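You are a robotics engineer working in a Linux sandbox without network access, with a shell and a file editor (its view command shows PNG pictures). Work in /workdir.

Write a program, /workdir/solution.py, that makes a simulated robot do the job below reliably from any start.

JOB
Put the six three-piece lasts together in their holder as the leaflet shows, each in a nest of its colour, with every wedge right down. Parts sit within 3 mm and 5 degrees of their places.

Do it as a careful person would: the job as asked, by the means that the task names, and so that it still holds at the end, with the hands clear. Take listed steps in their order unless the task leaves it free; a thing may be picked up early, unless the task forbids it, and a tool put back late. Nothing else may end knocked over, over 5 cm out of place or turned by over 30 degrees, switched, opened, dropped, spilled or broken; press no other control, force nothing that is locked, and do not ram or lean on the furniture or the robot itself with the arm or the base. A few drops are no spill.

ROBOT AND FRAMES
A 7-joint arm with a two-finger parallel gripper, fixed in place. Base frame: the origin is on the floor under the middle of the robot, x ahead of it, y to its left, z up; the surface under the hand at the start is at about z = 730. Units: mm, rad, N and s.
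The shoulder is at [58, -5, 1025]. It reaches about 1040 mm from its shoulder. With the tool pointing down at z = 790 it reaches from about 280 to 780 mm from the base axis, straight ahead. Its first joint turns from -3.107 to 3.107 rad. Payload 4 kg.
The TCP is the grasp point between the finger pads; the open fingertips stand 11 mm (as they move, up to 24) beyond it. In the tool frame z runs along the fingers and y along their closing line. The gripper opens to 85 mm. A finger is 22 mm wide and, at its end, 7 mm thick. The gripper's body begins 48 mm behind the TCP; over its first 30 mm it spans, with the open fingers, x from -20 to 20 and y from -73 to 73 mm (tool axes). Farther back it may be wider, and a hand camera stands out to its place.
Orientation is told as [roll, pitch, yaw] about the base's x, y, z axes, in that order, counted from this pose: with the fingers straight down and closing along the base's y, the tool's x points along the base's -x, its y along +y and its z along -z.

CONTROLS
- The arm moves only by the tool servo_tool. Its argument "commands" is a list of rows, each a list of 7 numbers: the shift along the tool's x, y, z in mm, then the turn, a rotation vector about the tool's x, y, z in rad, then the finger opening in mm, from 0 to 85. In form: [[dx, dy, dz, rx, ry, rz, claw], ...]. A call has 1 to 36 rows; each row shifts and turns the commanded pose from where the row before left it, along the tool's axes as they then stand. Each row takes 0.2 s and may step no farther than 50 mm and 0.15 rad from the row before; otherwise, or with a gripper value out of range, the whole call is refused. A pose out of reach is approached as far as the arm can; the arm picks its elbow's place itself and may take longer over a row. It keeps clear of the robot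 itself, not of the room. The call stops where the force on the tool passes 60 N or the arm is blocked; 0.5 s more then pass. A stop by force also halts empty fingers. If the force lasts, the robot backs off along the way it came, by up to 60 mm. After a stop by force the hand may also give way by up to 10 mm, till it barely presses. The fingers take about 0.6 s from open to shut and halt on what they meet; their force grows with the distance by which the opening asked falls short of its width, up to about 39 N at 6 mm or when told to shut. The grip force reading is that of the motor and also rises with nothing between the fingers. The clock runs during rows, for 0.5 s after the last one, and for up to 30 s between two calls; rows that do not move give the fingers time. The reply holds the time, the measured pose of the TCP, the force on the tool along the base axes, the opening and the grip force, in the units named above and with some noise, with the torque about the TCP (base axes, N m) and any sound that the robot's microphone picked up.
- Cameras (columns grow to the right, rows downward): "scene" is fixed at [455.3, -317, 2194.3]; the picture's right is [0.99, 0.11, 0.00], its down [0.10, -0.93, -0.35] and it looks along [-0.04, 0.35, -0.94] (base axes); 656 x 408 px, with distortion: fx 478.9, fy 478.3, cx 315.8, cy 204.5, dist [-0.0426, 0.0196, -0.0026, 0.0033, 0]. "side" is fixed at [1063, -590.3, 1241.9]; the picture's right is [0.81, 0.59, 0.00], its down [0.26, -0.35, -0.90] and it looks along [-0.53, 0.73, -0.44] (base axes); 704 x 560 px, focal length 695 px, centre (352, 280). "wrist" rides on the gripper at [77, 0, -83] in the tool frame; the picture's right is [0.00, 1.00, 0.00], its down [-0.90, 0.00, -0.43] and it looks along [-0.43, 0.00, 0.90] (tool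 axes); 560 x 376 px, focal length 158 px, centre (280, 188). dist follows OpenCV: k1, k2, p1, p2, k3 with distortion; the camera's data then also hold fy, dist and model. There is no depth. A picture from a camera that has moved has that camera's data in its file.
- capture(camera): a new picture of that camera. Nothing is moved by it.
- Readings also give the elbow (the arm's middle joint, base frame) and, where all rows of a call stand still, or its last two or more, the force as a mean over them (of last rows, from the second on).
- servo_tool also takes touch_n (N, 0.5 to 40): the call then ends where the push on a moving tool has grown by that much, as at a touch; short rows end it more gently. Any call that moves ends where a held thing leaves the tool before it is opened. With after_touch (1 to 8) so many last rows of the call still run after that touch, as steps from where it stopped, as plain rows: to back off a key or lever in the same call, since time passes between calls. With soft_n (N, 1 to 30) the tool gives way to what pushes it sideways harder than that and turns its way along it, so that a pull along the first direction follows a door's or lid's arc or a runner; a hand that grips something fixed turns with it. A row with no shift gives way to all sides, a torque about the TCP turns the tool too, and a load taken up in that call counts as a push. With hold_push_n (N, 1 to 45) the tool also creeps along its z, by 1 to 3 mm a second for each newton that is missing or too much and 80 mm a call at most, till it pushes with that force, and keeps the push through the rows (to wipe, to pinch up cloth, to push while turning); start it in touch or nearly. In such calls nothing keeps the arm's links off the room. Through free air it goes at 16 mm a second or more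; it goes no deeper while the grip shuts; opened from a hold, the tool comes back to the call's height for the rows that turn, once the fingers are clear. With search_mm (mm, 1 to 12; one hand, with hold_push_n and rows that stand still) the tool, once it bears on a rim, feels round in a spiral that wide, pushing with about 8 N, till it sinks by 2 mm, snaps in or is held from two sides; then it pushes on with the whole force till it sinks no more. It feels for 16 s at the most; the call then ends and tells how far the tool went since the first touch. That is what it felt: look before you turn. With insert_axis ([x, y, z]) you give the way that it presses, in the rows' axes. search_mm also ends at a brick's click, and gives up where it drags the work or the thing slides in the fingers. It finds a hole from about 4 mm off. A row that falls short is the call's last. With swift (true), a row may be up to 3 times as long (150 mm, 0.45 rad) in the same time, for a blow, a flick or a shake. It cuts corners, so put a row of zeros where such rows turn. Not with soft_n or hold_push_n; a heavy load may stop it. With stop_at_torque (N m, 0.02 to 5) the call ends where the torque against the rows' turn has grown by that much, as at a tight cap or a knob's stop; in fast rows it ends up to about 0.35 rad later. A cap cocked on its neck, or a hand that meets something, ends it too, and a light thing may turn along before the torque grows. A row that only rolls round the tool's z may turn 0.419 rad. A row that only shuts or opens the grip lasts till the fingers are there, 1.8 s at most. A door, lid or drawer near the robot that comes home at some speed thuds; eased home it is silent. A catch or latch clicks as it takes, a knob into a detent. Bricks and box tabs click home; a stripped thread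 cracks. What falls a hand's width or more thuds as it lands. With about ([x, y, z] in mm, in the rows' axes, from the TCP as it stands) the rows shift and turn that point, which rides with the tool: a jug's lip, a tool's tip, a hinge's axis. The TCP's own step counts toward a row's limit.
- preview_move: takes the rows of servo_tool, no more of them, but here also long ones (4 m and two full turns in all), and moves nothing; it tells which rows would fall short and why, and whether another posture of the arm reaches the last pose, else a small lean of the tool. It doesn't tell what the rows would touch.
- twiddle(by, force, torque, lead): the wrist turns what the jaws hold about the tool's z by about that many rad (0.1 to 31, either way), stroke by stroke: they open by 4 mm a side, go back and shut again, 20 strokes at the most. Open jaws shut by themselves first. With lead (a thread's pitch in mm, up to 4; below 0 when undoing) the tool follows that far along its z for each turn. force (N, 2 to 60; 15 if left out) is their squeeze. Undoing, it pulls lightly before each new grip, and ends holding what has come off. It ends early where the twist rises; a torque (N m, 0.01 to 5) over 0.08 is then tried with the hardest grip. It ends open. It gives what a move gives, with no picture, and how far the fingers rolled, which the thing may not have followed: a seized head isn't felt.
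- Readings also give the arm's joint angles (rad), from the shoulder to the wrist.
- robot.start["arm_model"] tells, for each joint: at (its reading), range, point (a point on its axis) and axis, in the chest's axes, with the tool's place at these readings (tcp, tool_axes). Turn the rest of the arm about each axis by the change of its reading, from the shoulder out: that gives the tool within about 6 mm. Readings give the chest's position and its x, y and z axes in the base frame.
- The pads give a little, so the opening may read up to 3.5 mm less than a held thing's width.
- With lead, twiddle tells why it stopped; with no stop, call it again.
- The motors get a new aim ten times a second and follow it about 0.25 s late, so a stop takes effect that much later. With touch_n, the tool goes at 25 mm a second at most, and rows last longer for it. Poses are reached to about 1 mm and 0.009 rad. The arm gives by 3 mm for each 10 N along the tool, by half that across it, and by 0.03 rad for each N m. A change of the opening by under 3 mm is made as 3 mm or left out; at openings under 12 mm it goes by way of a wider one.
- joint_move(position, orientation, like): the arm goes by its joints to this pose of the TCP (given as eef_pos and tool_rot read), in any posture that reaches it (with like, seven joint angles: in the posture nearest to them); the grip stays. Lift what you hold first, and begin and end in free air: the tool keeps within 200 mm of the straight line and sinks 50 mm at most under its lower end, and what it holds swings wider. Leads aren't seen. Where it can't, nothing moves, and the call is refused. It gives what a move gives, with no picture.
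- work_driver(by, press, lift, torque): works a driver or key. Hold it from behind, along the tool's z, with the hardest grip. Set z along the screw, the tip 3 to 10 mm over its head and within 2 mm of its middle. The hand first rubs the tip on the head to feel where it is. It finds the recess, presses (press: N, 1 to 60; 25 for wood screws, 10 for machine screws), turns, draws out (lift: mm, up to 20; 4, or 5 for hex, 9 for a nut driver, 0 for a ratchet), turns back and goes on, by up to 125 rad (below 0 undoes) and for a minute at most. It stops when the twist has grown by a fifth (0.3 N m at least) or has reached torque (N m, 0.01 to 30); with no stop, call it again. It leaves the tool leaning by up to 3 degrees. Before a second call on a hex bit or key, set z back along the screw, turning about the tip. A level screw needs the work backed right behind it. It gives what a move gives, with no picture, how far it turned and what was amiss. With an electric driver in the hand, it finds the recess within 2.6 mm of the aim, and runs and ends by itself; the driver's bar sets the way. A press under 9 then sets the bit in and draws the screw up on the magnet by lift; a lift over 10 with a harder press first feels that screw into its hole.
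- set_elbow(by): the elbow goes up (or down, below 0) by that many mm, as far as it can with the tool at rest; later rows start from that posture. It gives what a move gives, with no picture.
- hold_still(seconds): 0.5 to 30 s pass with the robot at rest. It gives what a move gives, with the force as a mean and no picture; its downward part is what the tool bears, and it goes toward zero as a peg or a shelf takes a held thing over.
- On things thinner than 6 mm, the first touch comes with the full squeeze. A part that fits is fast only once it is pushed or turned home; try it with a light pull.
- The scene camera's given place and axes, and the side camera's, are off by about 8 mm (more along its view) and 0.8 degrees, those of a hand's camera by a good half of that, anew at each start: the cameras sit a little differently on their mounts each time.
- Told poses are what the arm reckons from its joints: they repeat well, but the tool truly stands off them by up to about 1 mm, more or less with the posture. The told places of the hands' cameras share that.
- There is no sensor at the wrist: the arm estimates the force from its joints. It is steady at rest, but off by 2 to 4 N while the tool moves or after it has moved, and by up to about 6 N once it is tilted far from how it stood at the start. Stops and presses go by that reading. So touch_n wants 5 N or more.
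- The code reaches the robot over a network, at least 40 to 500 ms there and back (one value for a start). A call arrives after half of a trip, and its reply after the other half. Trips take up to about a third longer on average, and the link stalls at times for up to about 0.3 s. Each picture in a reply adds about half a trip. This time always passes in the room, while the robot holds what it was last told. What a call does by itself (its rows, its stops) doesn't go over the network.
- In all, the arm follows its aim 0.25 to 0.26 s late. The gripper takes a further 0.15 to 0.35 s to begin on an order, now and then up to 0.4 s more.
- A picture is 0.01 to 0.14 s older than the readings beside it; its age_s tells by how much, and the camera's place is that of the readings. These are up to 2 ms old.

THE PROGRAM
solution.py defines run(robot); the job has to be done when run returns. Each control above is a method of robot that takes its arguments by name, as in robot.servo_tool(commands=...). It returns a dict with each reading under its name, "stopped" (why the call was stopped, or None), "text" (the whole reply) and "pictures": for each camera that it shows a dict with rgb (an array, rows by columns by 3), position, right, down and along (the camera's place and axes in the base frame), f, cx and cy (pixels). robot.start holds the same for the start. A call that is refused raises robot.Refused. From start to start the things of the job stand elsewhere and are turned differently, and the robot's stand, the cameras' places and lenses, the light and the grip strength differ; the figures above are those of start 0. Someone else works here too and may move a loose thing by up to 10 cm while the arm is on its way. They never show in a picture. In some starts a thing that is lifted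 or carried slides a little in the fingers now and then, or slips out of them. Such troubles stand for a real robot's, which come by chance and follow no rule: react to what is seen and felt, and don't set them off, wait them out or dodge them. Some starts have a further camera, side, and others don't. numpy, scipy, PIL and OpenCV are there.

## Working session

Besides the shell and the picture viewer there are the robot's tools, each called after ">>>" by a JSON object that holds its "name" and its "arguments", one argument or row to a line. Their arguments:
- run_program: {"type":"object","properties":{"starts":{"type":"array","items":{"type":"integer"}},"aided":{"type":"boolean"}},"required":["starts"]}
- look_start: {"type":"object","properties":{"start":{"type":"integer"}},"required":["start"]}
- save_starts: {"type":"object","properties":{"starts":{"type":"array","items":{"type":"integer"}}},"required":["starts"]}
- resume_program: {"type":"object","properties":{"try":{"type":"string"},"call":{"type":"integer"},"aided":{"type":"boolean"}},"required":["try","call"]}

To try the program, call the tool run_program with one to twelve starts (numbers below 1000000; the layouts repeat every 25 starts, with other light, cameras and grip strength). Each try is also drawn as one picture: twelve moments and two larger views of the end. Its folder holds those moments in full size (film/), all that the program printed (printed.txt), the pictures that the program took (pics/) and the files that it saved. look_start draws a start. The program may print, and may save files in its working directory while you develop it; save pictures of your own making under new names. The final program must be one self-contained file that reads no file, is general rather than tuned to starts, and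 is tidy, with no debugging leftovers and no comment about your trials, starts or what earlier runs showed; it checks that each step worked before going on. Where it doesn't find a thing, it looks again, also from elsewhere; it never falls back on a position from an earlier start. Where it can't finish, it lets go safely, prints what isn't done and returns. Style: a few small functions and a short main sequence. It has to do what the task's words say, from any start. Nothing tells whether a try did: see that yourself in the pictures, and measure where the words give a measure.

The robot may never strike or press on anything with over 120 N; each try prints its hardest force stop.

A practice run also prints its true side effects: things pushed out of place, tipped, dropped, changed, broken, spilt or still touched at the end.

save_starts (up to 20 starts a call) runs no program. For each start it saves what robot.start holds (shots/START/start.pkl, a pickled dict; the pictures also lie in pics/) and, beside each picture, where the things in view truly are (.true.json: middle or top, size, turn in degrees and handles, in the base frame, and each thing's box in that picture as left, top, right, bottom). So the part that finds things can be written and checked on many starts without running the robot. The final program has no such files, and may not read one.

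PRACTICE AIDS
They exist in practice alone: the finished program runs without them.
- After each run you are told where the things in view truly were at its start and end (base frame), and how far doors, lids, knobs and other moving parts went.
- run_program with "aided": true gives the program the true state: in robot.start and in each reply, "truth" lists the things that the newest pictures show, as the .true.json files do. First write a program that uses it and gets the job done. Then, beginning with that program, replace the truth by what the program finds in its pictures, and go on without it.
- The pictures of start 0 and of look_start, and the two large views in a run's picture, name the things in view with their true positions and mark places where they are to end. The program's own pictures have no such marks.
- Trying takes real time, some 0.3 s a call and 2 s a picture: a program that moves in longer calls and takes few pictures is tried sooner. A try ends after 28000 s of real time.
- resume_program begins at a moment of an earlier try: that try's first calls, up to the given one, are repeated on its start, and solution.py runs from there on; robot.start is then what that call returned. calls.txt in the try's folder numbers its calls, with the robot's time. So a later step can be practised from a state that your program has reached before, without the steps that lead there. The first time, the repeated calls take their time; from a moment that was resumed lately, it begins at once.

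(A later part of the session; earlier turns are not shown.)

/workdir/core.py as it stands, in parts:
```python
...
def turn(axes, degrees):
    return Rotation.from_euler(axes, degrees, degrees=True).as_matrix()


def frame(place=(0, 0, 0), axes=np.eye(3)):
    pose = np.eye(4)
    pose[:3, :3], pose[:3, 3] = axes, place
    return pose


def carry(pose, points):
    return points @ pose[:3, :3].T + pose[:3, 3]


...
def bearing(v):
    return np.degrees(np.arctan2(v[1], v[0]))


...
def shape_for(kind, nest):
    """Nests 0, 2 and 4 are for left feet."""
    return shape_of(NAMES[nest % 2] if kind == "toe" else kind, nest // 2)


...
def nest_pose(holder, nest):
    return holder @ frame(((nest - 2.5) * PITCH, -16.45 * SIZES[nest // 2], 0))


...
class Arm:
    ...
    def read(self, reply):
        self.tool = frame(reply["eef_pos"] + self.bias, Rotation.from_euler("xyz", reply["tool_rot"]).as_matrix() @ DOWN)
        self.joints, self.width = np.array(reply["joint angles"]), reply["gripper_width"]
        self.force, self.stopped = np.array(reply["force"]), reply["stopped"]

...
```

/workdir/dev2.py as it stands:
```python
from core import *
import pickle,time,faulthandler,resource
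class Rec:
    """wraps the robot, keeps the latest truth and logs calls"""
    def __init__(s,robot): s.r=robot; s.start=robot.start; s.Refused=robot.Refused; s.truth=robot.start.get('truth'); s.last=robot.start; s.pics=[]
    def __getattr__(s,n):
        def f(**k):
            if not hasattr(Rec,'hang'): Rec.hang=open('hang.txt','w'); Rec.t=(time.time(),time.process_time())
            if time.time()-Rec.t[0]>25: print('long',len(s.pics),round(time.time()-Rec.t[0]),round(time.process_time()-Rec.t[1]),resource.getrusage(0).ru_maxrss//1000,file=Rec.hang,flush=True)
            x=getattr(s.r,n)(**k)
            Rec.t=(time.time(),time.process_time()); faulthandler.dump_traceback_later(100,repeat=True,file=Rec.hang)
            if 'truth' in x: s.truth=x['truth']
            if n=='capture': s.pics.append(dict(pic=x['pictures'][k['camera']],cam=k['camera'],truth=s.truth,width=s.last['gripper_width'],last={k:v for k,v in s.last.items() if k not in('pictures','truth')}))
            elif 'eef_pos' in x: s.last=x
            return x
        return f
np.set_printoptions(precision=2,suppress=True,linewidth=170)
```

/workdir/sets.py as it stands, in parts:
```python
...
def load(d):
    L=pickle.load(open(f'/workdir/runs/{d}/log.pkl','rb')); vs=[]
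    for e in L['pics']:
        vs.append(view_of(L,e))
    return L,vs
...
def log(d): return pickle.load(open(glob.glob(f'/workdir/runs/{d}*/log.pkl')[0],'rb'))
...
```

>>> {"name": "run_program", "arguments": {
  "starts": [46,47,48,49,30,35],
  "aided": true
}}

```text
start 46: the program ran to its end; ended at 1037 s after 543 calls; force stops 0; side effects: none; picture: runs/023_start46/film.png
truly, at the start (base frame, mm): left last toe middle [340.0, 679.0, 765.0], turned 121.0 degrees; last heel middle [956.0, 61.0, 756.0], turned 126.0 degrees; last wedge middle [530.0, 219.0, 772.0], turned -45.0 degrees; right last toe middle [831.0, -24.0, 762.0], turned 174.0 degrees; last heel middle [69.0, 579.0, 756.0], turned 98.0 degrees; last wedge middle [353.0, 349.0, 772.0], turned 81.0 degrees; left last toe middle [820.0, 116.0, 767.0], turned 129.0 degrees; last heel middle [280.0, 324.0, 767.0], turned -43.0 degrees; last wedge middle [403.0, 254.0, 774.0], turned -50.0 degrees; right last toe middle [309.0, 551.0, 767.0], turned -40.0 degrees; last heel middle [554.0, 107.0, 767.0], turned 136.0 degrees; last wedge middle [583.0, 166.0, 774.0], turned -48.0 degrees; left last toe middle [731.0, 58.0, 769.0], turned 38.0 degrees; last heel middle [207.0, 539.0, 769.0], turned -140.0 degrees; last wedge middle [460.0, 198.0, 776.0], turned -41.0 degrees; right last toe middle [241.0, 635.0, 769.0], turned -155.0 degrees
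truly, at the end (base frame, mm): left last toe middle [457.0, 544.0, 781.0], turned -45.0 degrees; last heel middle [409.0, 498.0, 781.0], turned -45.0 degrees; last wedge middle [428.0, 516.0, 788.0], turned -45.0 degrees; right last toe middle [514.0, 486.0, 781.0], turned -46.0 degrees; last heel middle [467.0, 439.0, 781.0], turned -45.0 degrees; last wedge middle [486.0, 458.0, 788.0], turned 134.0 degrees; left last toe middle [576.0, 428.0, 783.0], turned -44.0 degrees; last heel middle [583.0, 319.0, 783.0], turned -45.0 degrees; last wedge middle [603.0, 339.0, 790.0], turned -46.0 degrees; right last toe middle [633.0, 370.0, 783.0], turned -45.0 degrees; last heel middle [524.0, 375.0, 783.0], turned -44.0 degrees; last wedge middle [544.0, 396.0, 790.0], turned -44.0 degrees; left last toe middle [695.0, 312.0, 785.0], turned -46.0 degrees; last heel middle [698.0, 198.0, 785.0], turned -45.0 degrees; last wedge middle [719.0, 220.0, 792.0], turned -45.0 degrees; right last toe middle [751.0, 253.0, 785.0], turned -45.0 degrees
All six lasts are in their nests.

start 47: the program ran to its end; ended at 910 s after 493 calls; force stops 0; side effects: none; picture: runs/023_start47/film.png
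truly, at the start (base frame, mm): left last toe middle [147.0, 689.0, 756.0], turned 36.0 degrees; last heel middle [652.0, 33.0, 765.0], turned 32.0 degrees; last wedge middle [520.0, 160.0, 772.0], turned 150.0 degrees; right last toe middle [732.0, 78.0, 765.0], turned -132.0 degrees; last heel middle [195.0, 442.0, 765.0], turned -167.0 degrees; last wedge middle [371.0, 378.0, 772.0], turned -46.0 degrees; left last toe middle [870.0, 77.0, 767.0], turned 175.0 degrees; last heel middle [317.0, 349.0, 767.0], turned -22.0 degrees; last wedge middle [403.0, 255.0, 774.0], turned -50.0 degrees; right last toe middle [251.0, 501.0, 767.0], turned 20.0 degrees; last heel middle [616.0, 86.0, 767.0], turned -43.0 degrees; last wedge middle [613.0, 162.0, 774.0], turned -124.0 degrees; left last toe middle [798.0, -131.0, 760.0], turned 108.0 degrees; last heel middle [108.0, 503.0, 769.0], turned -164.0 degrees; last wedge middle [460.0, 198.0, 776.0], turned -41.0 degrees; right last toe middle [396.0, 638.0, 769.0], turned -42.0 degrees
truly, at the end (base frame, mm): left last toe middle [457.0, 544.0, 781.0], turned -45.0 degrees; last heel middle [468.0, 437.0, 781.0], turned -44.0 degrees; last wedge middle [487.0, 456.0, 788.0], turned 136.0 degrees; right last toe middle [515.0, 486.0, 781.0], turned -43.0 degrees; last heel middle [407.0, 497.0, 781.0], turned -45.0 degrees; last wedge middle [426.0, 516.0, 788.0], turned -45.0 degrees; left last toe middle [576.0, 428.0, 783.0], turned -45.0 degrees; last heel middle [523.0, 377.0, 783.0], turned -45.0 degrees; last wedge middle [544.0, 397.0, 790.0], turned -45.0 degrees; right last toe middle [633.0, 371.0, 783.0], turned -45.0 degrees; last heel middle [583.0, 318.0, 783.0], turned -44.0 degrees; last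 wedge middle [603.0, 339.0, 790.0], turned -45.0 degrees; left last toe middle [695.0, 312.0, 785.0], turned -46.0 degrees; last heel middle [639.0, 258.0, 785.0], turned -46.0 degrees; last wedge middle [720.0, 220.0, 792.0], turned -44.0 degrees; right last toe middle [753.0, 255.0, 785.0], turned -44.0 degrees
All six lasts are in their nests.

start 48: the program ran to its end; ended at 1029 s after 533 calls; force stops 0; side effects: none; picture: runs/023_start48/film.png
truly, at the start (base frame, mm): left last toe middle [292.0, 680.0, 760.0], turned -55.0 degrees; last heel middle [733.0, -112.0, 765.0], turned 91.0 degrees; last wedge middle [555.0, 152.0, 772.0], turned 6.0 degrees; right last toe middle [917.0, -79.0, 756.0], turned 70.0 degrees; last heel middle [121.0, 551.0, 756.0], turned -113.0 degrees; last wedge middle [372.0, 339.0, 772.0], turned 116.0 degrees; left last toe middle [982.0, -7.0, 758.0], turned -66.0 degrees; last heel middle [258.0, 293.0, 767.0], turned -71.0 degrees; last wedge middle [403.0, 184.0, 774.0], turned -50.0 degrees; right last toe middle [251.0, 435.0, 767.0], turned -1.0 degrees; last heel middle [498.0, 74.0, 767.0], turned -9.0 degrees; last wedge middle [590.0, 21.0, 774.0], turned -34.0 degrees; left last toe middle [826.0, 10.0, 769.0], turned 18.0 degrees; last heel middle [79.0, 509.0, 751.0], turned 33.0 degrees; last wedge middle [460.0, 127.0, 776.0], turned -41.0 degrees; right last toe middle [329.0, 513.0, 769.0], turned -50.0 degrees
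truly, at the end (base frame, mm): left last toe middle [457.0, 473.0, 781.0], turned -45.0 degrees; last heel middle [408.0, 426.0, 781.0], turned -45.0 degrees; last wedge middle [485.0, 385.0, 788.0], turned -45.0 degrees; right last toe middle [514.0, 415.0, 781.0], turned -45.0 degrees; last heel middle [466.0, 366.0, 781.0], turned -44.0 degrees; last wedge middle [427.0, 445.0, 788.0], turned 135.0 degrees; left last toe middle [576.0, 357.0, 783.0], turned -44.0 degrees; last heel middle [583.0, 248.0, 783.0], turned -44.0 degrees; last wedge middle [602.0, 268.0, 790.0], turned -44.0 degrees; right last toe middle [632.0, 299.0, 783.0], turned -44.0 degrees; last heel middle [524.0, 305.0, 783.0], turned -43.0 degrees; last wedge middle [544.0, 325.0, 790.0], turned -43.0 degrees; left last toe middle [693.0, 241.0, 785.0], turned -44.0 degrees; last heel middle [640.0, 186.0, 785.0], turned -42.0 degrees; last wedge middle [660.0, 208.0, 792.0], turned -42.0 degrees; right last toe middle [752.0, 183.0, 785.0], turned -45.0 degrees
All six lasts are in their nests.

start 49: the program ran to its end; ended at 1132 s after 659 calls; force stops 0; side effects: none; picture: runs/023_start49/film.png
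truly, at the start (base frame, mm): left last toe middle [261.0, 599.0, 765.0], turned -94.0 degrees; last heel middle [997.0, 3.0, 756.0], turned 39.0 degrees; last wedge middle [551.0, 134.0, 772.0], turned -71.0 degrees; right last toe middle [834.0, -31.0, 765.0], turned -69.0 degrees; last heel middle [204.0, 669.0, 756.0], turned -7.0 degrees; last wedge middle [371.0, 308.0, 772.0], turned -46.0 degrees; left last toe middle [846.0, 126.0, 767.0], turned 157.0 degrees; last heel middle [264.0, 259.0, 767.0], turned -25.0 degrees; last wedge middle [403.0, 184.0, 774.0], turned -50.0 degrees; right last toe middle [281.0, 444.0, 767.0], turned 117.0 degrees; last heel middle [575.0, -47.0, 767.0], turned 138.0 degrees; last wedge middle [583.0, 73.0, 774.0], turned -134.0 degrees; left last toe middle [744.0, 21.0, 769.0], turned -46.0 degrees; last heel middle [137.0, 423.0, 769.0], turned -109.0 degrees; last wedge middle [442.0, 90.0, 776.0], turned 67.0 degrees; right last toe middle [396.0, 567.0, 769.0], turned -42.0 degrees
truly, at the end (base frame, mm): left last toe middle [457.0, 473.0, 781.0], turned -46.0 degrees; last heel middle [409.0, 426.0, 781.0], turned -46.0 degrees; last wedge middle [428.0, 444.0, 788.0], turned -46.0 degrees; right last toe middle [514.0, 416.0, 781.0], turned -45.0 degrees; last heel middle [469.0, 367.0, 781.0], turned -44.0 degrees; last wedge middle [487.0, 386.0, 788.0], turned -44.0 degrees; left last toe middle [575.0, 356.0, 783.0], turned -45.0 degrees; last heel middle [582.0, 246.0, 783.0], turned -45.0 degrees; last wedge middle [543.0, 325.0, 790.0], turned -45.0 degrees; right last toe middle [633.0, 299.0, 783.0], turned -44.0 degrees; last heel middle [523.0, 305.0, 783.0], turned -45.0 degrees; last wedge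 middle [603.0, 267.0, 790.0], turned -45.0 degrees; left last toe middle [695.0, 241.0, 785.0], turned -46.0 degrees; last heel middle [698.0, 128.0, 785.0], turned -44.0 degrees; last wedge middle [662.0, 208.0, 792.0], turned 134.0 degrees; right last toe middle [752.0, 184.0, 785.0], turned -45.0 degrees
The yellow right toe was not moved as planned: it slipped.
The yellow right toe was not moved as planned: it slipped.
The yellow right toe was not moved as planned: it slipped.
The yellow right toe was not moved as planned: it slipped.
The yellow left toe was not moved as planned: it slipped.
The yellow heel was not moved as planned: it slipped.
All six lasts are in their nests.

start 30: the program ran to its end; ended at 1023 s after 594 calls; force stops 0; side effects: none; picture: runs/023_start30/film.png
truly, at the start (base frame, mm): left last toe middle [344.0, 629.0, 765.0], turned 22.0 degrees; last heel middle [745.0, -87.0, 765.0], turned -94.0 degrees; last wedge middle [576.0, 124.0, 772.0], turned -158.0 degrees; right last toe middle [893.0, 67.0, 765.0], turned 1.0 degrees; last heel middle [191.0, 561.0, 747.0], turned -141.0 degrees; last wedge middle [407.0, 272.0, 772.0], turned -46.0 degrees; left last toe middle [947.0, -52.0, 764.0], turned -4.0 degrees; last heel middle [355.0, 197.0, 767.0], turned -49.0 degrees; last wedge middle [438.0, 148.0, 774.0], turned -50.0 degrees; right last toe middle [284.0, 439.0, 767.0], turned 42.0 degrees; last heel middle [571.0, -35.0, 767.0], turned -96.0 degrees; last wedge middle [588.0, 57.0, 774.0], turned 148.0 degrees; left last toe middle [827.0, -23.0, 769.0], turned 56.0 degrees; last heel middle [234.0, 595.0, 750.0], turned -140.0 degrees; last wedge middle [467.0, 55.0, 776.0],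 turned 72.0 degrees; right last toe middle [432.0, 532.0, 769.0], turned -42.0 degrees
truly, at the end (base frame, mm): left last toe middle [492.0, 438.0, 781.0], turned -44.0 degrees; last heel middle [503.0, 333.0, 781.0], turned -45.0 degrees; last wedge middle [462.0, 408.0, 788.0], turned -45.0 degrees; right last toe middle [550.0, 380.0, 781.0], turned -45.0 degrees; last heel middle [443.0, 389.0, 781.0], turned -45.0 degrees; last wedge middle [522.0, 351.0, 788.0], turned -45.0 degrees; left last toe middle [610.0, 321.0, 783.0], turned -44.0 degrees; last heel middle [559.0, 270.0, 783.0], turned -44.0 degrees; last wedge middle [579.0, 290.0, 790.0], turned -45.0 degrees; right last toe middle [669.0, 264.0, 783.0], turned -43.0 degrees; last heel middle [616.0, 211.0, 783.0], turned -47.0 degrees; last wedge middle [638.0, 231.0, 790.0], turned 132.0 degrees; left last toe middle [730.0, 205.0, 785.0], turned -44.0 degrees; last heel middle [675.0, 150.0, 785.0], turned -45.0 degrees; last wedge middle [755.0, 114.0, 792.0], turned 135.0 degrees; right last toe middle [788.0, 147.0, 785.0], turned -45.0 degrees
The yellow left toe was not moved as planned: the grip missed.
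All six lasts are in their nests.

start 35: the program ran to its end; ended at 1136 s after 657 calls; force stops 0; side effects: none; picture: runs/023_start35/film.png
truly, at the start (base frame, mm): left last toe middle [44.0, 529.0, 756.0], turned 134.0 degrees; last heel middle [835.0, -54.0, 756.0], turned 130.0 degrees; last wedge middle [495.0, 184.0, 772.0], turned -45.0 degrees; right last toe middle [793.0, -146.0, 756.0], turned -73.0 degrees; last heel middle [165.0, 491.0, 765.0], turned 1.0 degrees; last wedge middle [304.0, 345.0, 772.0], turned 19.0 degrees; left last toe middle [916.0, 12.0, 758.0], turned 139.0 degrees; last heel middle [221.0, 387.0, 767.0], turned 177.0 degrees; last wedge middle [368.0, 219.0, 774.0], turned -50.0 degrees; right last toe middle [247.0, 658.0, 767.0], turned 75.0 degrees; last heel middle [738.0, -196.0, 748.0], turned 54.0 degrees; last wedge middle [517.0, 111.0, 774.0], turned -45.0 degrees; left last toe middle [620.0, -35.0, 769.0], turned 113.0 degrees; last heel middle [201.0, 581.0, 769.0], turned 47.0 degrees; last wedge middle [424.0, 163.0, 776.0], turned -41.0 degrees; right last toe middle [265.0, 525.0, 769.0], turned -158.0 degrees
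truly, at the end (base frame, mm): left last toe middle [421.0, 508.0, 781.0], turned -45.0 degrees; last heel middle [431.0, 403.0, 781.0], turned -45.0 degrees; last wedge middle [392.0, 480.0, 788.0], turned -45.0 degrees; right last toe middle [479.0, 451.0, 781.0], turned -45.0 degrees; last heel middle [373.0, 462.0, 781.0], turned -45.0 degrees; last wedge middle [450.0, 421.0, 788.0], turned -45.0 degrees; left last toe middle [540.0, 393.0, 783.0], turned -44.0 degrees; last heel middle [547.0, 283.0, 783.0], turned -45.0 degrees; last wedge middle [508.0, 361.0, 790.0], turned -44.0 degrees; right last toe middle [598.0, 335.0, 783.0], turned -45.0 degrees; last heel middle [487.0, 340.0, 784.0], turned -44.0 degrees; last wedge middle [567.0, 303.0, 790.0], turned -45.0 degrees; left last toe middle [660.0, 276.0, 785.0], turned -45.0 degrees; last heel middle [663.0, 164.0, 785.0], turned -45.0 degrees; last wedge middle [626.0, 243.0, 792.0], turned -45.0 degrees; right last toe middle [717.0, 219.0, 785.0], turned -45.0 degrees
The yellow right toe was not moved as planned: it is not seen where it was set down.
The green heel was not moved as planned: it slipped.
The green heel was not moved as planned: it slipped.
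All six lasts are in their nests.
```

```bash
cd /workdir; grep -n -B7 "slipped" runs/023_start49/notes.txt | cut -c1-150 | head -80; cat runs/023*/hang.txt
```

```text
9-39|150 low -3 [0.7 0.8 -0.6] [0.3 1.0] 0.34 False [-0.7 -0.8 2.5]
10-40|153 conf 0.86 [0.1 0.9 0.0] 1.05
11-40|153 >> yellow right toe nest 3 [288.4 447.8 758.0] lean 0.56 0.02 [604.2 268.0] up 1.00 1.00 c 6.00
12-41|160 pre 0.84 [-0.5 -1.1 0.3] 0.20 False
13-41|166 grip 48.30 48.70 [-1.5 0.3 -2.0]
14-42|168 hold 0.82 [0.9 0.6 -0.3] [0.7 -0.6 0.6] 48.30
15-42|175 stop stopped in row 23: the held thing left the tool; the command [-75.9 36.7 -0.4] 37.25 [-0.7 1.0 -1.2] [0.5 0.8 -0.2 1.2 0.2 1.2 0.8]
16:42|175 !! it slipped
--
26-51|215 conf 0.77 [-0.3 0.8 -0.0] 0.41
27-51|215 >> yellow right toe nest 3 [529.9 320.2 777.7] lean 0.30 0.02 [604.2 268.0] up 1.00 1.00 c 6.00
28-52|220 pre 0.88 [-0.9 0.4 0.6] 0.12 False
29-52|226 grip 47.90 48.70 [0.3 -0.7 -1.7]
30-53|227 hold 0.33 [3.3 1.4 0.1] [-1.1 1.3 5.8] 47.60
31-53|227 slid 0.49 [1.2 3.4 14.3] 8.41
32-53|231 stop stopped in row 1: the held thing left the tool; the commande [-89.3 28.4 -51.2] 70.90 [-0.5 -0.3 -0.7] [0.4 0.8 -0.4 1.3 0.3 1.0 1.3]
33:53|231 !! it slipped
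--
42-61|269 low -3 [-0.3 1.3 0.0] [-0.6 1.3] 0.20 False [-1.3 0.4 1.4]
43-62|272 conf 0.87 [-0.0 2.0 0.0] 0.63
44-62|272 >> yellow right toe nest 3 [536.2 312.3 778.1] lean 4.88 4.99 [604.2 268.0] up 1.00 1.00 c 6.20
45-63|277 pre 0.89 [-1.0 0.3 0.5] 0.16 False
46-63|283 grip 47.90 48.70 [-0.8 0.4 1.0]
47-64|284 hold 0.83 [0.5 0.4 -0.1] [-0.3 -0.2 -0.0] 47.90
48-64|289 stop stopped in row 10: the held thing left the tool; the command [-42.6 8.6 1.1] 36.80 [-0.6 0.1 -1.0] [0.4 0.8 -0.2 1.1 0.1 1.2 0.8]
49:64|289 !! it slipped
--
58-72|326 low -3 [0.4 0.5 -1.5] [0.6 0.4] 0.37 False [-0.6 1.1 0.9]
59-73|329 conf 0.75 [0.4 1.1 0.0] 0.27
60-73|329 >> yellow right toe nest 3 [561.2 322.9 777.4] lean 4.57 0.02 [604.2 268.0] up 1.00 1.00 c 6.00
61-74|333 pre 0.87 [-0.6 0.9 0.1] 0.22 False
62-74|339 grip 47.90 48.70 [-0.4 -2.5 0.4]
63-75|340 hold 0.84 [0.1 0.9 -0.2] [-0.4 -0.0 0.7] 47.90
64-75|345 stop stopped in row 10: the held thing left the tool; the command [-18.9 8.9 1.6] 13.89 [-0.3 -1.1 0.5] [0.5 0.9 -0.1 1.0 0.1 1.2 0.5]
65:75|345 !! it slipped
--
73-83|373 anchor [0.0 0.2 0.4] 0.25
74-83|378 low -3 [0.0 -0.0 0.3] [-0.1 0.1] 0.15 True [-0.7 -1.9 -1.8]
75-84|380 conf 0.69 [-0.1 -0.1 0.0] 0.08
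76-84|380 >> yellow left toe nest None [850.6 132.8 758.0] lean 20.10 20.00 [353.3 547.1] up 1.00 1.00 c 4.14
77-85|392 pre 0.87 [-0.2 -0.2 0.5] 0.14 False
78-85|399 grip 70.40 70.43 [-1.5 1.2 -1.1]
79-85|403 stop stopped in row 3: the held thing left the tool; the commande [1.5 1.0 6.8] 0.48 [-0.2 0.6 5.3] [0.3 1.2 0.3 0.5 -0.1 1.1 -0.6]
80:86|403 !! it slipped
--
156-154|714 conf 0.72 [0.1 0.8 -0.0] 0.23
157-154|714 >> yellow heel nest None [576.5 -48.0 763.8] lean 0.62 0.00 [329.8 571.1] up 1.00 1.00 c 1.79
158-155|736 pre 0.74 [-0.3 -0.6 0.0] 0.24 False
159-155|742 grip 40.80 40.62 [-1.5 0.5 -1.5]
160-156|744 hold 0.93 [-0.0 -0.2 0.1] [0.5 0.6 0.5] 40.80
161-157|752 hold 0.85 [0.2 0.0 -0.2] [0.0 -0.3 0.2] 40.80
162-157|756 stop stopped in row 6: the held thing left the tool; the commande [0.5 1.9 22.8] 0.33 [0.3 1.0 -2.6] [0.9 1.0 -0.5 1.2 0.4 1.1 1.2]
163:157|756 !! it slipped
long 35 78 34 387
long 35 66 25 383
long 35 64 23 386
long 36 58 20 391
long 35 53 20 381
long 35 71 28 384
```

View /workdir/start0/pics/000_wrist.png

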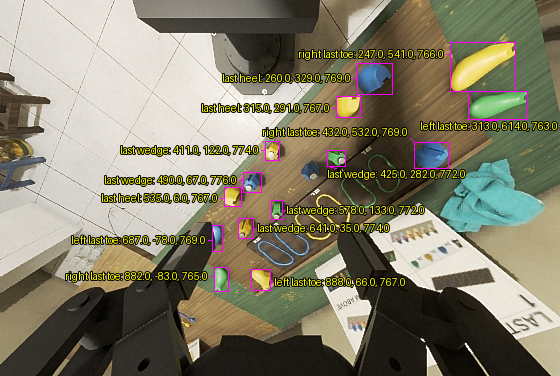

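```bash
cd /workdir; export OMP_NUM_THREADS=1 OPENBLAS_NUM_THREADS=1; ls runs/023_start46/film | head -40 | tr '\n' ' '; cat > t_end.py <<'E'
from sets import *
import sys
from scipy.optimize import least_squares
def nominal(kind,n):
    sh=shape_for(kind,n); return carry(nest_pose(np.eye(4),n),(sh.points.min(0)+sh.points.max(0))/2)
def judge(truth,H):
    rows=[]
    for t in truth:
        kind=t['name'].split()[-1]; c=carry(inv(H),np.array(t['centre'],float)); n=int(np.clip(round(c[0]/PITCH+2.5),0,5))
        rows.append((kind,n,c,nominal(kind,n),t))
    A=np.array([r[2][:2] for r in rows]); B=np.array([r[3][:2] for r in rows])
    f=lambda p:(A-B-p[:2]-p[2]*np.c_[-B[:,1],B[:,0]]).ravel()
    s=least_squares(f,np.zeros(3),loss='soft_l1'); res=f(s.x).reshape(-1,2)
    return rows,res,s.x
if __name__=='__main__':
    allr={}
    for d in sorted(sum([glob.glob(f'runs/{p}*') for p in sys.argv[1:]],[])):
        if 'All six' not in open(d+'/printed.txt').read(): continue
        L=pickle.load(open(d+'/log.pkl','rb')); tr=L['pics'][-1]['truth']; rows,res,x=judge(tr,L['holder'])
        dz=[r[4]['centre'][2]-(781+2*(r[1]//2)+7*(r[0]=='wedge')) for r in rows]
        k=norm(res,axis=1).argmax()
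        print(d[5:],'fit',x[:2],'worst',rows[k][:2],res[k],'dz',[(r[:2],z) for r,z in zip(rows,dz) if z],'tilt',[(r[:2],r[4]['tilt']) for r in rows if r[4]['tilt']])
        for r,e in zip(rows,res): allr.setdefault(r[:2],[]).append(e)
    for k in sorted(allr): a=np.array(allr[k]); print(k,len(a),a.mean(0),a.std(0),a.min(0),a.max(0))
E
python3 t_end.py 019 021 022 023
```

```text
00_0s.png 01_40s.png 02_63s.png 03_100s.png 04_175s.png 05_226s.png 06_329s.png 07_407s.png 08_570s.png 09_810s.png 10_900s.png 11_1037s.png 019_start18 fit [ 0.26 -0.86] worst ('toe', 1) [-0.8   1.03] dz [] tilt [(('wedge', 2), 1), (('wedge', 3), 1)]
019_start26 fit [-0.21 -0.44] worst ('heel', 2) [ 0.11 -2.81] dz [(('heel', 2), 1.0)] tilt [(('wedge', 2), 2), (('heel', 2), 3)]
019_start28 fit [-1.53 -0.08] worst ('heel', 3) [ 0.06 -2.86] dz [(('heel', 1), 1.0)] tilt [(('wedge', 1), 2), (('heel', 1), 3), (('wedge', 3), 1)]
019_start37 fit [-0.66 -0.14] worst ('toe', 1) [-0.24  1.88] dz [] tilt [(('wedge', 1), 1), (('wedge', 0), 1)]
019_start4 fit [0.15 0.86] worst ('heel', 0) [-0.96 -2.03] dz [(('heel', 0), 1.0)] tilt [(('wedge', 0), 1), (('heel', 0), 2)]
021_start31 fit [0.66 1.78] worst ('heel', 2) [-1.14 -3.3 ] dz [(('heel', 2), 1.0), (('wedge', 2), 1.0)] tilt [(('wedge', 0), 1), (('heel', 2), 3)]
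021_start34 fit [ 0.95 -0.68] worst ('heel', 2) [ 0.73 -1.38] dz [] tilt [(('wedge', 0), 1), (('wedge', 2), 1)]
021_start36 fit [-1.41 -0.28] worst ('toe', 5) [-2.04  0.49] dz [] tilt [(('wedge', 0), 2), (('wedge', 1), 2), (('wedge', 4), 1)]
021_start38 fit [1.35 1.16] worst ('heel', 2) [ 0.83 -2.15] dz [] tilt []
021_start40 fit [2.39 1.34] worst ('heel', 2) [ 1.02 -2.41] dz [] tilt [(('wedge', 2), 1)]
021_start42 fit [-0.28  1.06] worst ('heel', 3) [ 0.27 -2.02] dz [] tilt [(('wedge', 0), 1)]
021_start44 fit [-0.22 -1.08] worst ('heel', 2) [-0.61 -2.11] dz [] tilt [(('wedge', 2), 2)]
022_start45 fit [0.14 1.2 ] worst ('heel', 1) [-0.62 -2.27] dz [] tilt [(('wedge', 2), 1), (('wedge', 3), 1)]
023_start30 fit [ 2.56 -0.82] worst ('heel', 3) [-0.94 -2.67] dz [] tilt [(('wedge', 2), 1), (('wedge', 3), 1)]
023_start35 fit [-0.76 -0.62] worst ('heel', 2) [ 0.21 -2.93] dz [(('heel', 2), 1.0)] tilt [(('wedge', 2), 2), (('heel', 2), 2), (('wedge', 4), 1)]
023_start46 fit [0.87 1.57] worst ('heel', 2) [ 1.74 -2.35] dz [] tilt [(('wedge', 3), 1)]
023_start47 fit [ 1.2  -0.34] worst ('heel', 2) [-0.63 -1.5 ] dz [] tilt [(('wedge', 0), 1), (('wedge', 3), 1)]
023_start48 fit [ 1.02 -1.6 ] worst ('toe', 2) [0.72 1.68] dz [] tilt [(('wedge', 1), 1)]
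023_start49 fit [-0.32 -0.85] worst ('heel', 3) [ 0.18 -2.4 ] dz [] tilt []
('heel', 0) 19 [-0.24 -0.35] [0.55 0.72] [-1.2  -2.03] [0.61 0.75]
('heel', 1) 19 [ 0.25 -0.48] [0.86 0.97] [-1.22 -2.27] [1.95 1.18]
('heel', 2) 19 [ 0.42 -1.59] [0.77 0.92] [-1.14 -3.3 ] [1.74 0.05]
('heel', 3) 19 [ 0.04 -1.22] [0.59 0.94] [-1.04 -2.86] [1.27 0.22]
('heel', 4) 11 [-0.36 -0.66] [0.76 0.51] [-1.43 -1.33] [0.9  0.49]
('heel', 5) 8 [-0.04 -0.53] [0.78 0.38] [-0.93 -1.22] [1.66 0.08]
('toe', 0) 19 [0.34 0.94] [0.46 0.45] [-0.59  0.17] [1.1  1.89]
('toe', 1) 19 [-0.44  0.69] [0.41 0.46] [-1.4  -0.24] [0.36 1.88]
('toe', 2) 19 [0.36 0.64] [0.43 0.62] [-0.48 -0.64] [1.17 1.68]
('toe', 3) 19 [-0.48  0.63] [0.28 0.6 ] [-1.15 -0.73] [-0.03  1.56]
('toe', 4) 19 [0.44 0.82] [0.45 0.49] [-0.86  0.02] [1.45 1.73]
('toe', 5) 19 [-0.72  0.8 ] [0.6  0.61] [-2.04 -0.52] [0.19 2.17]
('wedge', 0) 19 [-0.18  0.08] [0.61 0.55] [-1.13 -0.95] [0.74 1.08]
('wedge', 1) 19 [ 0.16 -0.04] [0.63 0.69] [-1.23 -1.45] [1.28 1.08]
('wedge', 2) 19 [ 0.29 -0.75] [0.63 0.67] [-1.11 -2.08] [1.57 0.34]
('wedge', 3) 19 [ 0.02 -0.63] [0.52 0.59] [-1.   -1.73] [1.  0.5]
('wedge', 4) 8 [-0.12  0.08] [0.54 0.7 ] [-0.78 -0.75] [0.83 1.49]
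('wedge', 5) 11 [0.14 0.04] [0.67 0.55] [-0.93 -0.76] [1.7  1.25]
```

```bash
cd /workdir; export OMP_NUM_THREADS=1 OPENBLAS_NUM_THREADS=1; cat > t_tr.py <<'E'
from t_end import *
def trace(d,nest):
    L=log(d); H=L['holder']; _,_,x=judge(L['pics'][-1]['truth'],H); H=H@frame((*x[:2],0),turn('z',np.degrees(x[2]))); last=None
    for k,e in enumerate(L['pics']):
        s=[]
        for t in e['truth']:
            kind=t['name'].split()[-1]; c=carry(inv(H),np.array(t['centre'],float))-nominal(kind,nest)
            if norm(c[:2])<12: s.append(f"{kind} {c.round(1)} y{((t['yaw']-bearing(H[:,0]))+90)%180-90:.0f} t{t['tilt']}")
        s=sorted(s)
        if s!=last: print(k+1,e['tag'],*s)
        last=s
    on=False
    for l in open(glob.glob(f'runs/{d}*')[0]+'/notes.txt'):
        if '>>' in l: on=f'wedge nest {nest}' in l
        if on and ('low' in l or '>>' in l or 'anchor' in l): print('   ',l.rstrip())
for a in sys.argv[1:]: print(a); d,n=a.split(':'); trace(d,int(n))
E
python3 t_tr.py 021_start31:2 023_start35:2 019_start28:1
```

```text
021_start31:2
1 find_holder
48 carry_to toe [ 0.7 -1.2 85.8] y-1 t0
49 carry_to toe [ 0.7  0.2 20.8] y-1 t2
50 confirm toe [-0.1 -0.5 -0.2] y-2 t0
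103 carry_to heel [-0.4  0.3 86.8] y-1 t1 toe [-0.1 -0.5 -0.2] y-2 t0
104 carry_to heel [ 0.3 -0.5 20.8] y-1 t1 toe [-0.1 -0.5 -0.2] y-2 t0
105 confirm heel [ 0.3 -0.5 -0.2] y-0 t0 toe [-0.1 -0.5 -0.2] y-2 t0
154 carry_to heel [ 0.3 -0.5 -0.2] y-0 t0 toe [-0.1 -0.5 -0.2] y-2 t0 wedge [-0.3  0.5 86.9] y4 t0
155 carry_to heel [ 0.3 -0.5 -0.2] y-0 t0 toe [-0.1 -0.5 -0.2] y-2 t0 wedge [-0.4  0.5 68.9] y2 t1
156 take heel [-1.1 -3.3  0.8] y-1 t3 toe [-0.1  0.9 -0.2] y-0 t0 wedge [-1.1 -1.6 -0.1] y-1 t1
157 bring heel [-1.1 -3.3  0.8] y-1 t3 toe [-0.1  0.9 -0.2] y-0 t0 wedge [-1.1 -1.6  0.9] y-1 t1
160 look_at heel [-1.1 -3.3  0.8] y-1 t3 toe [-0.1  0.9 -0.2] y-0 t0 wedge [-1.1 -1.6  0.9] y-1 t0
    151|756 >> yellow wedge nest 2 [551.2 149.3 766.7] lean 0.74 0.04 [542.2 396.5] up 1.00 1.00 c 0.54
    155|771 anchor [0.2 0.0 0.3] 0.12
    155|776 low 38.71 [0.2 0.7 44.2] [-0.4 0.6] 0.37 False [-3.2 -1.5 8.2]
    155|777 low 34.21 [-0.1 2.2 41.9] [-0.7 2.1] 0.57 False [-3.1 -0.9 11.5]
    155|778 low 24.21 [-0.1 3.8 33.9] [-0.6 2.7] 0.80 False [-2.0 -1.0 13.0]
    155|779 low 14.21 [-0.3 3.2 22.6] [-0.7 0.9] 0.70 False [-2.2 -1.4 12.0]
    155|781 low 4.21 [-0.6 4.4 12.3] [-0.9 2.0] 0.87 False [-0.5 0.8 11.0]
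    155|782 low -7.00 [-0.4 3.8 1.7] [-0.5 0.8] 0.58 False [-1.4 -1.6 10.8]
    155|783 low -14.00 [-0.3 4.5 -1.5] [-0.3 1.4] 0.87 False [-1.5 -1.6 16.6]
    155|784 low -21.00 [-0.2 5.2 -1.7] [-0.3 1.8] 0.87 False [-4.0 -4.0 25.8]
023_start35:2
1 find_holder
77 carry_to toe [-0.1 -1.6 84.8] y-1 t0
78 carry_to toe [ 0.6 -0.9 20.8] y-0 t0
79 confirm toe [ 0.6 -0.9 -0.2] y-0 t0
169 carry_to heel [-0.5 -0.8 86.8] y-0 t0 toe [ 0.6 -0.9 -0.2] y-0 t0
170 carry_to heel [-1.2 -0.1 21.8] y-0 t0 toe [ 0.6 -0.9 -0.2] y-0 t0
171 confirm heel [-0.5  0.6 -0.2] y1 t0 toe [ 0.6 -0.9 -0.2] y-0 t0
204 carry_to heel [-0.5  0.6 -0.2] y1 t0 toe [ 0.6 -0.9 -0.2] y-0 t0 wedge [-0.4 -0.5 87.9] y-0 t1
205 carry_to heel [-0.5  0.6 -0.2] y1 t0 toe [ 0.6 -0.9 -0.2] y-0 t0 wedge [ 0.3  0.2 68.9] y-0 t1
206 look_at heel [ 0.2 -2.9  0.8] y1 t2 toe [-0.1  1.2 -0.2] y1 t0 wedge [ 0.3 -1.2 -0.1] y1 t2
    201|1068 >> yellow wedge nest 2 [369.5 219.6 767.5] lean 0.49 0.01 [509.7 362.0] up 1.00 1.00 c 0.54
    205|1081 anchor [-0.1 0.4 0.5] 0.04
    205|1086 low 38.71 [-0.2 1.7 45.8] [0.1 1.9] 0.39 False [0.7 -1.4 9.7]
    205|1086 low 35.81 [0.1 1.9 44.2] [0.4 2.1] 0.49 False [2.3 -2.2 10.4]
    205|1088 low 25.81 [-0.2 3.3 34.3] [0.0 2.7] 0.60 False [1.5 0.0 10.0]
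    205|1089 low 15.81 [-0.8 2.9 24.2] [-0.4 1.2] 0.57 False [1.6 -0.4 10.6]
    205|1090 low 5.81 [-0.7 3.5 14.0] [0.1 1.6] 0.81 False [0.9 0.4 10.1]
    205|1092 low -7.00 [-0.5 2.3 -1.1] [0.4 0.3] 0.57 False [0.8 -1.1 7.6]
    205|1093 low -14.00 [-0.4 3.4 -1.1] [0.3 1.9] 0.70 False [-1.8 -2.0 17.0]
019_start28:1
1 find_holder
63 carry_to toe [-0.1 -1.2 86.6] y0 t1
64 carry_to toe [-0.8 -0.5 22.6] y1 t1
65 confirm toe [-0.1 -1.3 -0.4] y1 t0
94 carry_to heel [ 0.2 -0.6 87.6] y-1 t1 toe [-0.1 -1.3 -0.4] y1 t0
95 carry_to heel [-1.2 -0.6 22.6] y-1 t1 toe [-0.1 -1.3 -0.4] y1 t0
96 confirm heel [-0.5  0.1 -0.4] y-1 t0 toe [-0.1 -1.3 -0.4] y1 t0
182 carry_to heel [-0.5  0.1 -0.4] y-1 t0 toe [-0.1 -1.3 -0.4] y1 t0 wedge [-0.5  0.7 87.6] y0 t1
183 carry_to heel [-0.5  0.1 -0.4] y-1 t0 toe [-0.1 -1.3 -0.4] y1 t0 wedge [-0.5  0.7 66.6] y0 t0
184 take heel [-1.9 -1.4  0.6] y-2 t3 toe [-0.8  0.9 -0.4] y0 t0 wedge [-0.5 -0.7 -0.4] y-2 t2
188 take heel [-1.2 -2.1  0.6] y-2 t3 toe [-0.8  0.9 -0.4] y0 t0 wedge [-1.2 -1.4 -0.4] y-2 t2
    179|913 >> green wedge nest 1 [531.9 147.4 764.2] lean 0.87 0.02 [487.0 385.1] up 1.00 1.00 c 0.68
    183|927 anchor [-0.0 -0.2 0.1] 0.08
    183|932 low 35.30 [0.3 0.3 39.8] [0.7 0.1] 0.28 False [-1.0 -0.3 7.7]
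    183|933 low 29.82 [0.3 2.3 36.6] [0.7 2.0] 0.46 False [-0.2 1.8 10.1]
    183|934 low 19.82 [-0.1 2.4 27.0] [0.2 1.0] 0.43 False [-0.5 1.9 11.4]
    183|935 low 9.82 [-0.3 2.1 17.4] [0.1 0.3] 0.32 False [-0.5 2.0 11.6]
    183|936 low -0.18 [-0.3 4.3 8.2] [0.4 2.5] 0.72 False [1.8 3.3 10.3]
    183|938 low -7.00 [-0.5 4.7 1.7] [0.2 1.7] 0.72 False [1.7 3.2 9.8]
    183|939 low -14.00 [-0.3 4.9 -2.8] [0.6 1.2] 0.77 False [1.5 2.0 13.0]
    183|940 low -21.00 [0.2 5.4 -2.9] [0.9 1.4] 0.78 False [-0.6 -1.1 23.5]
```

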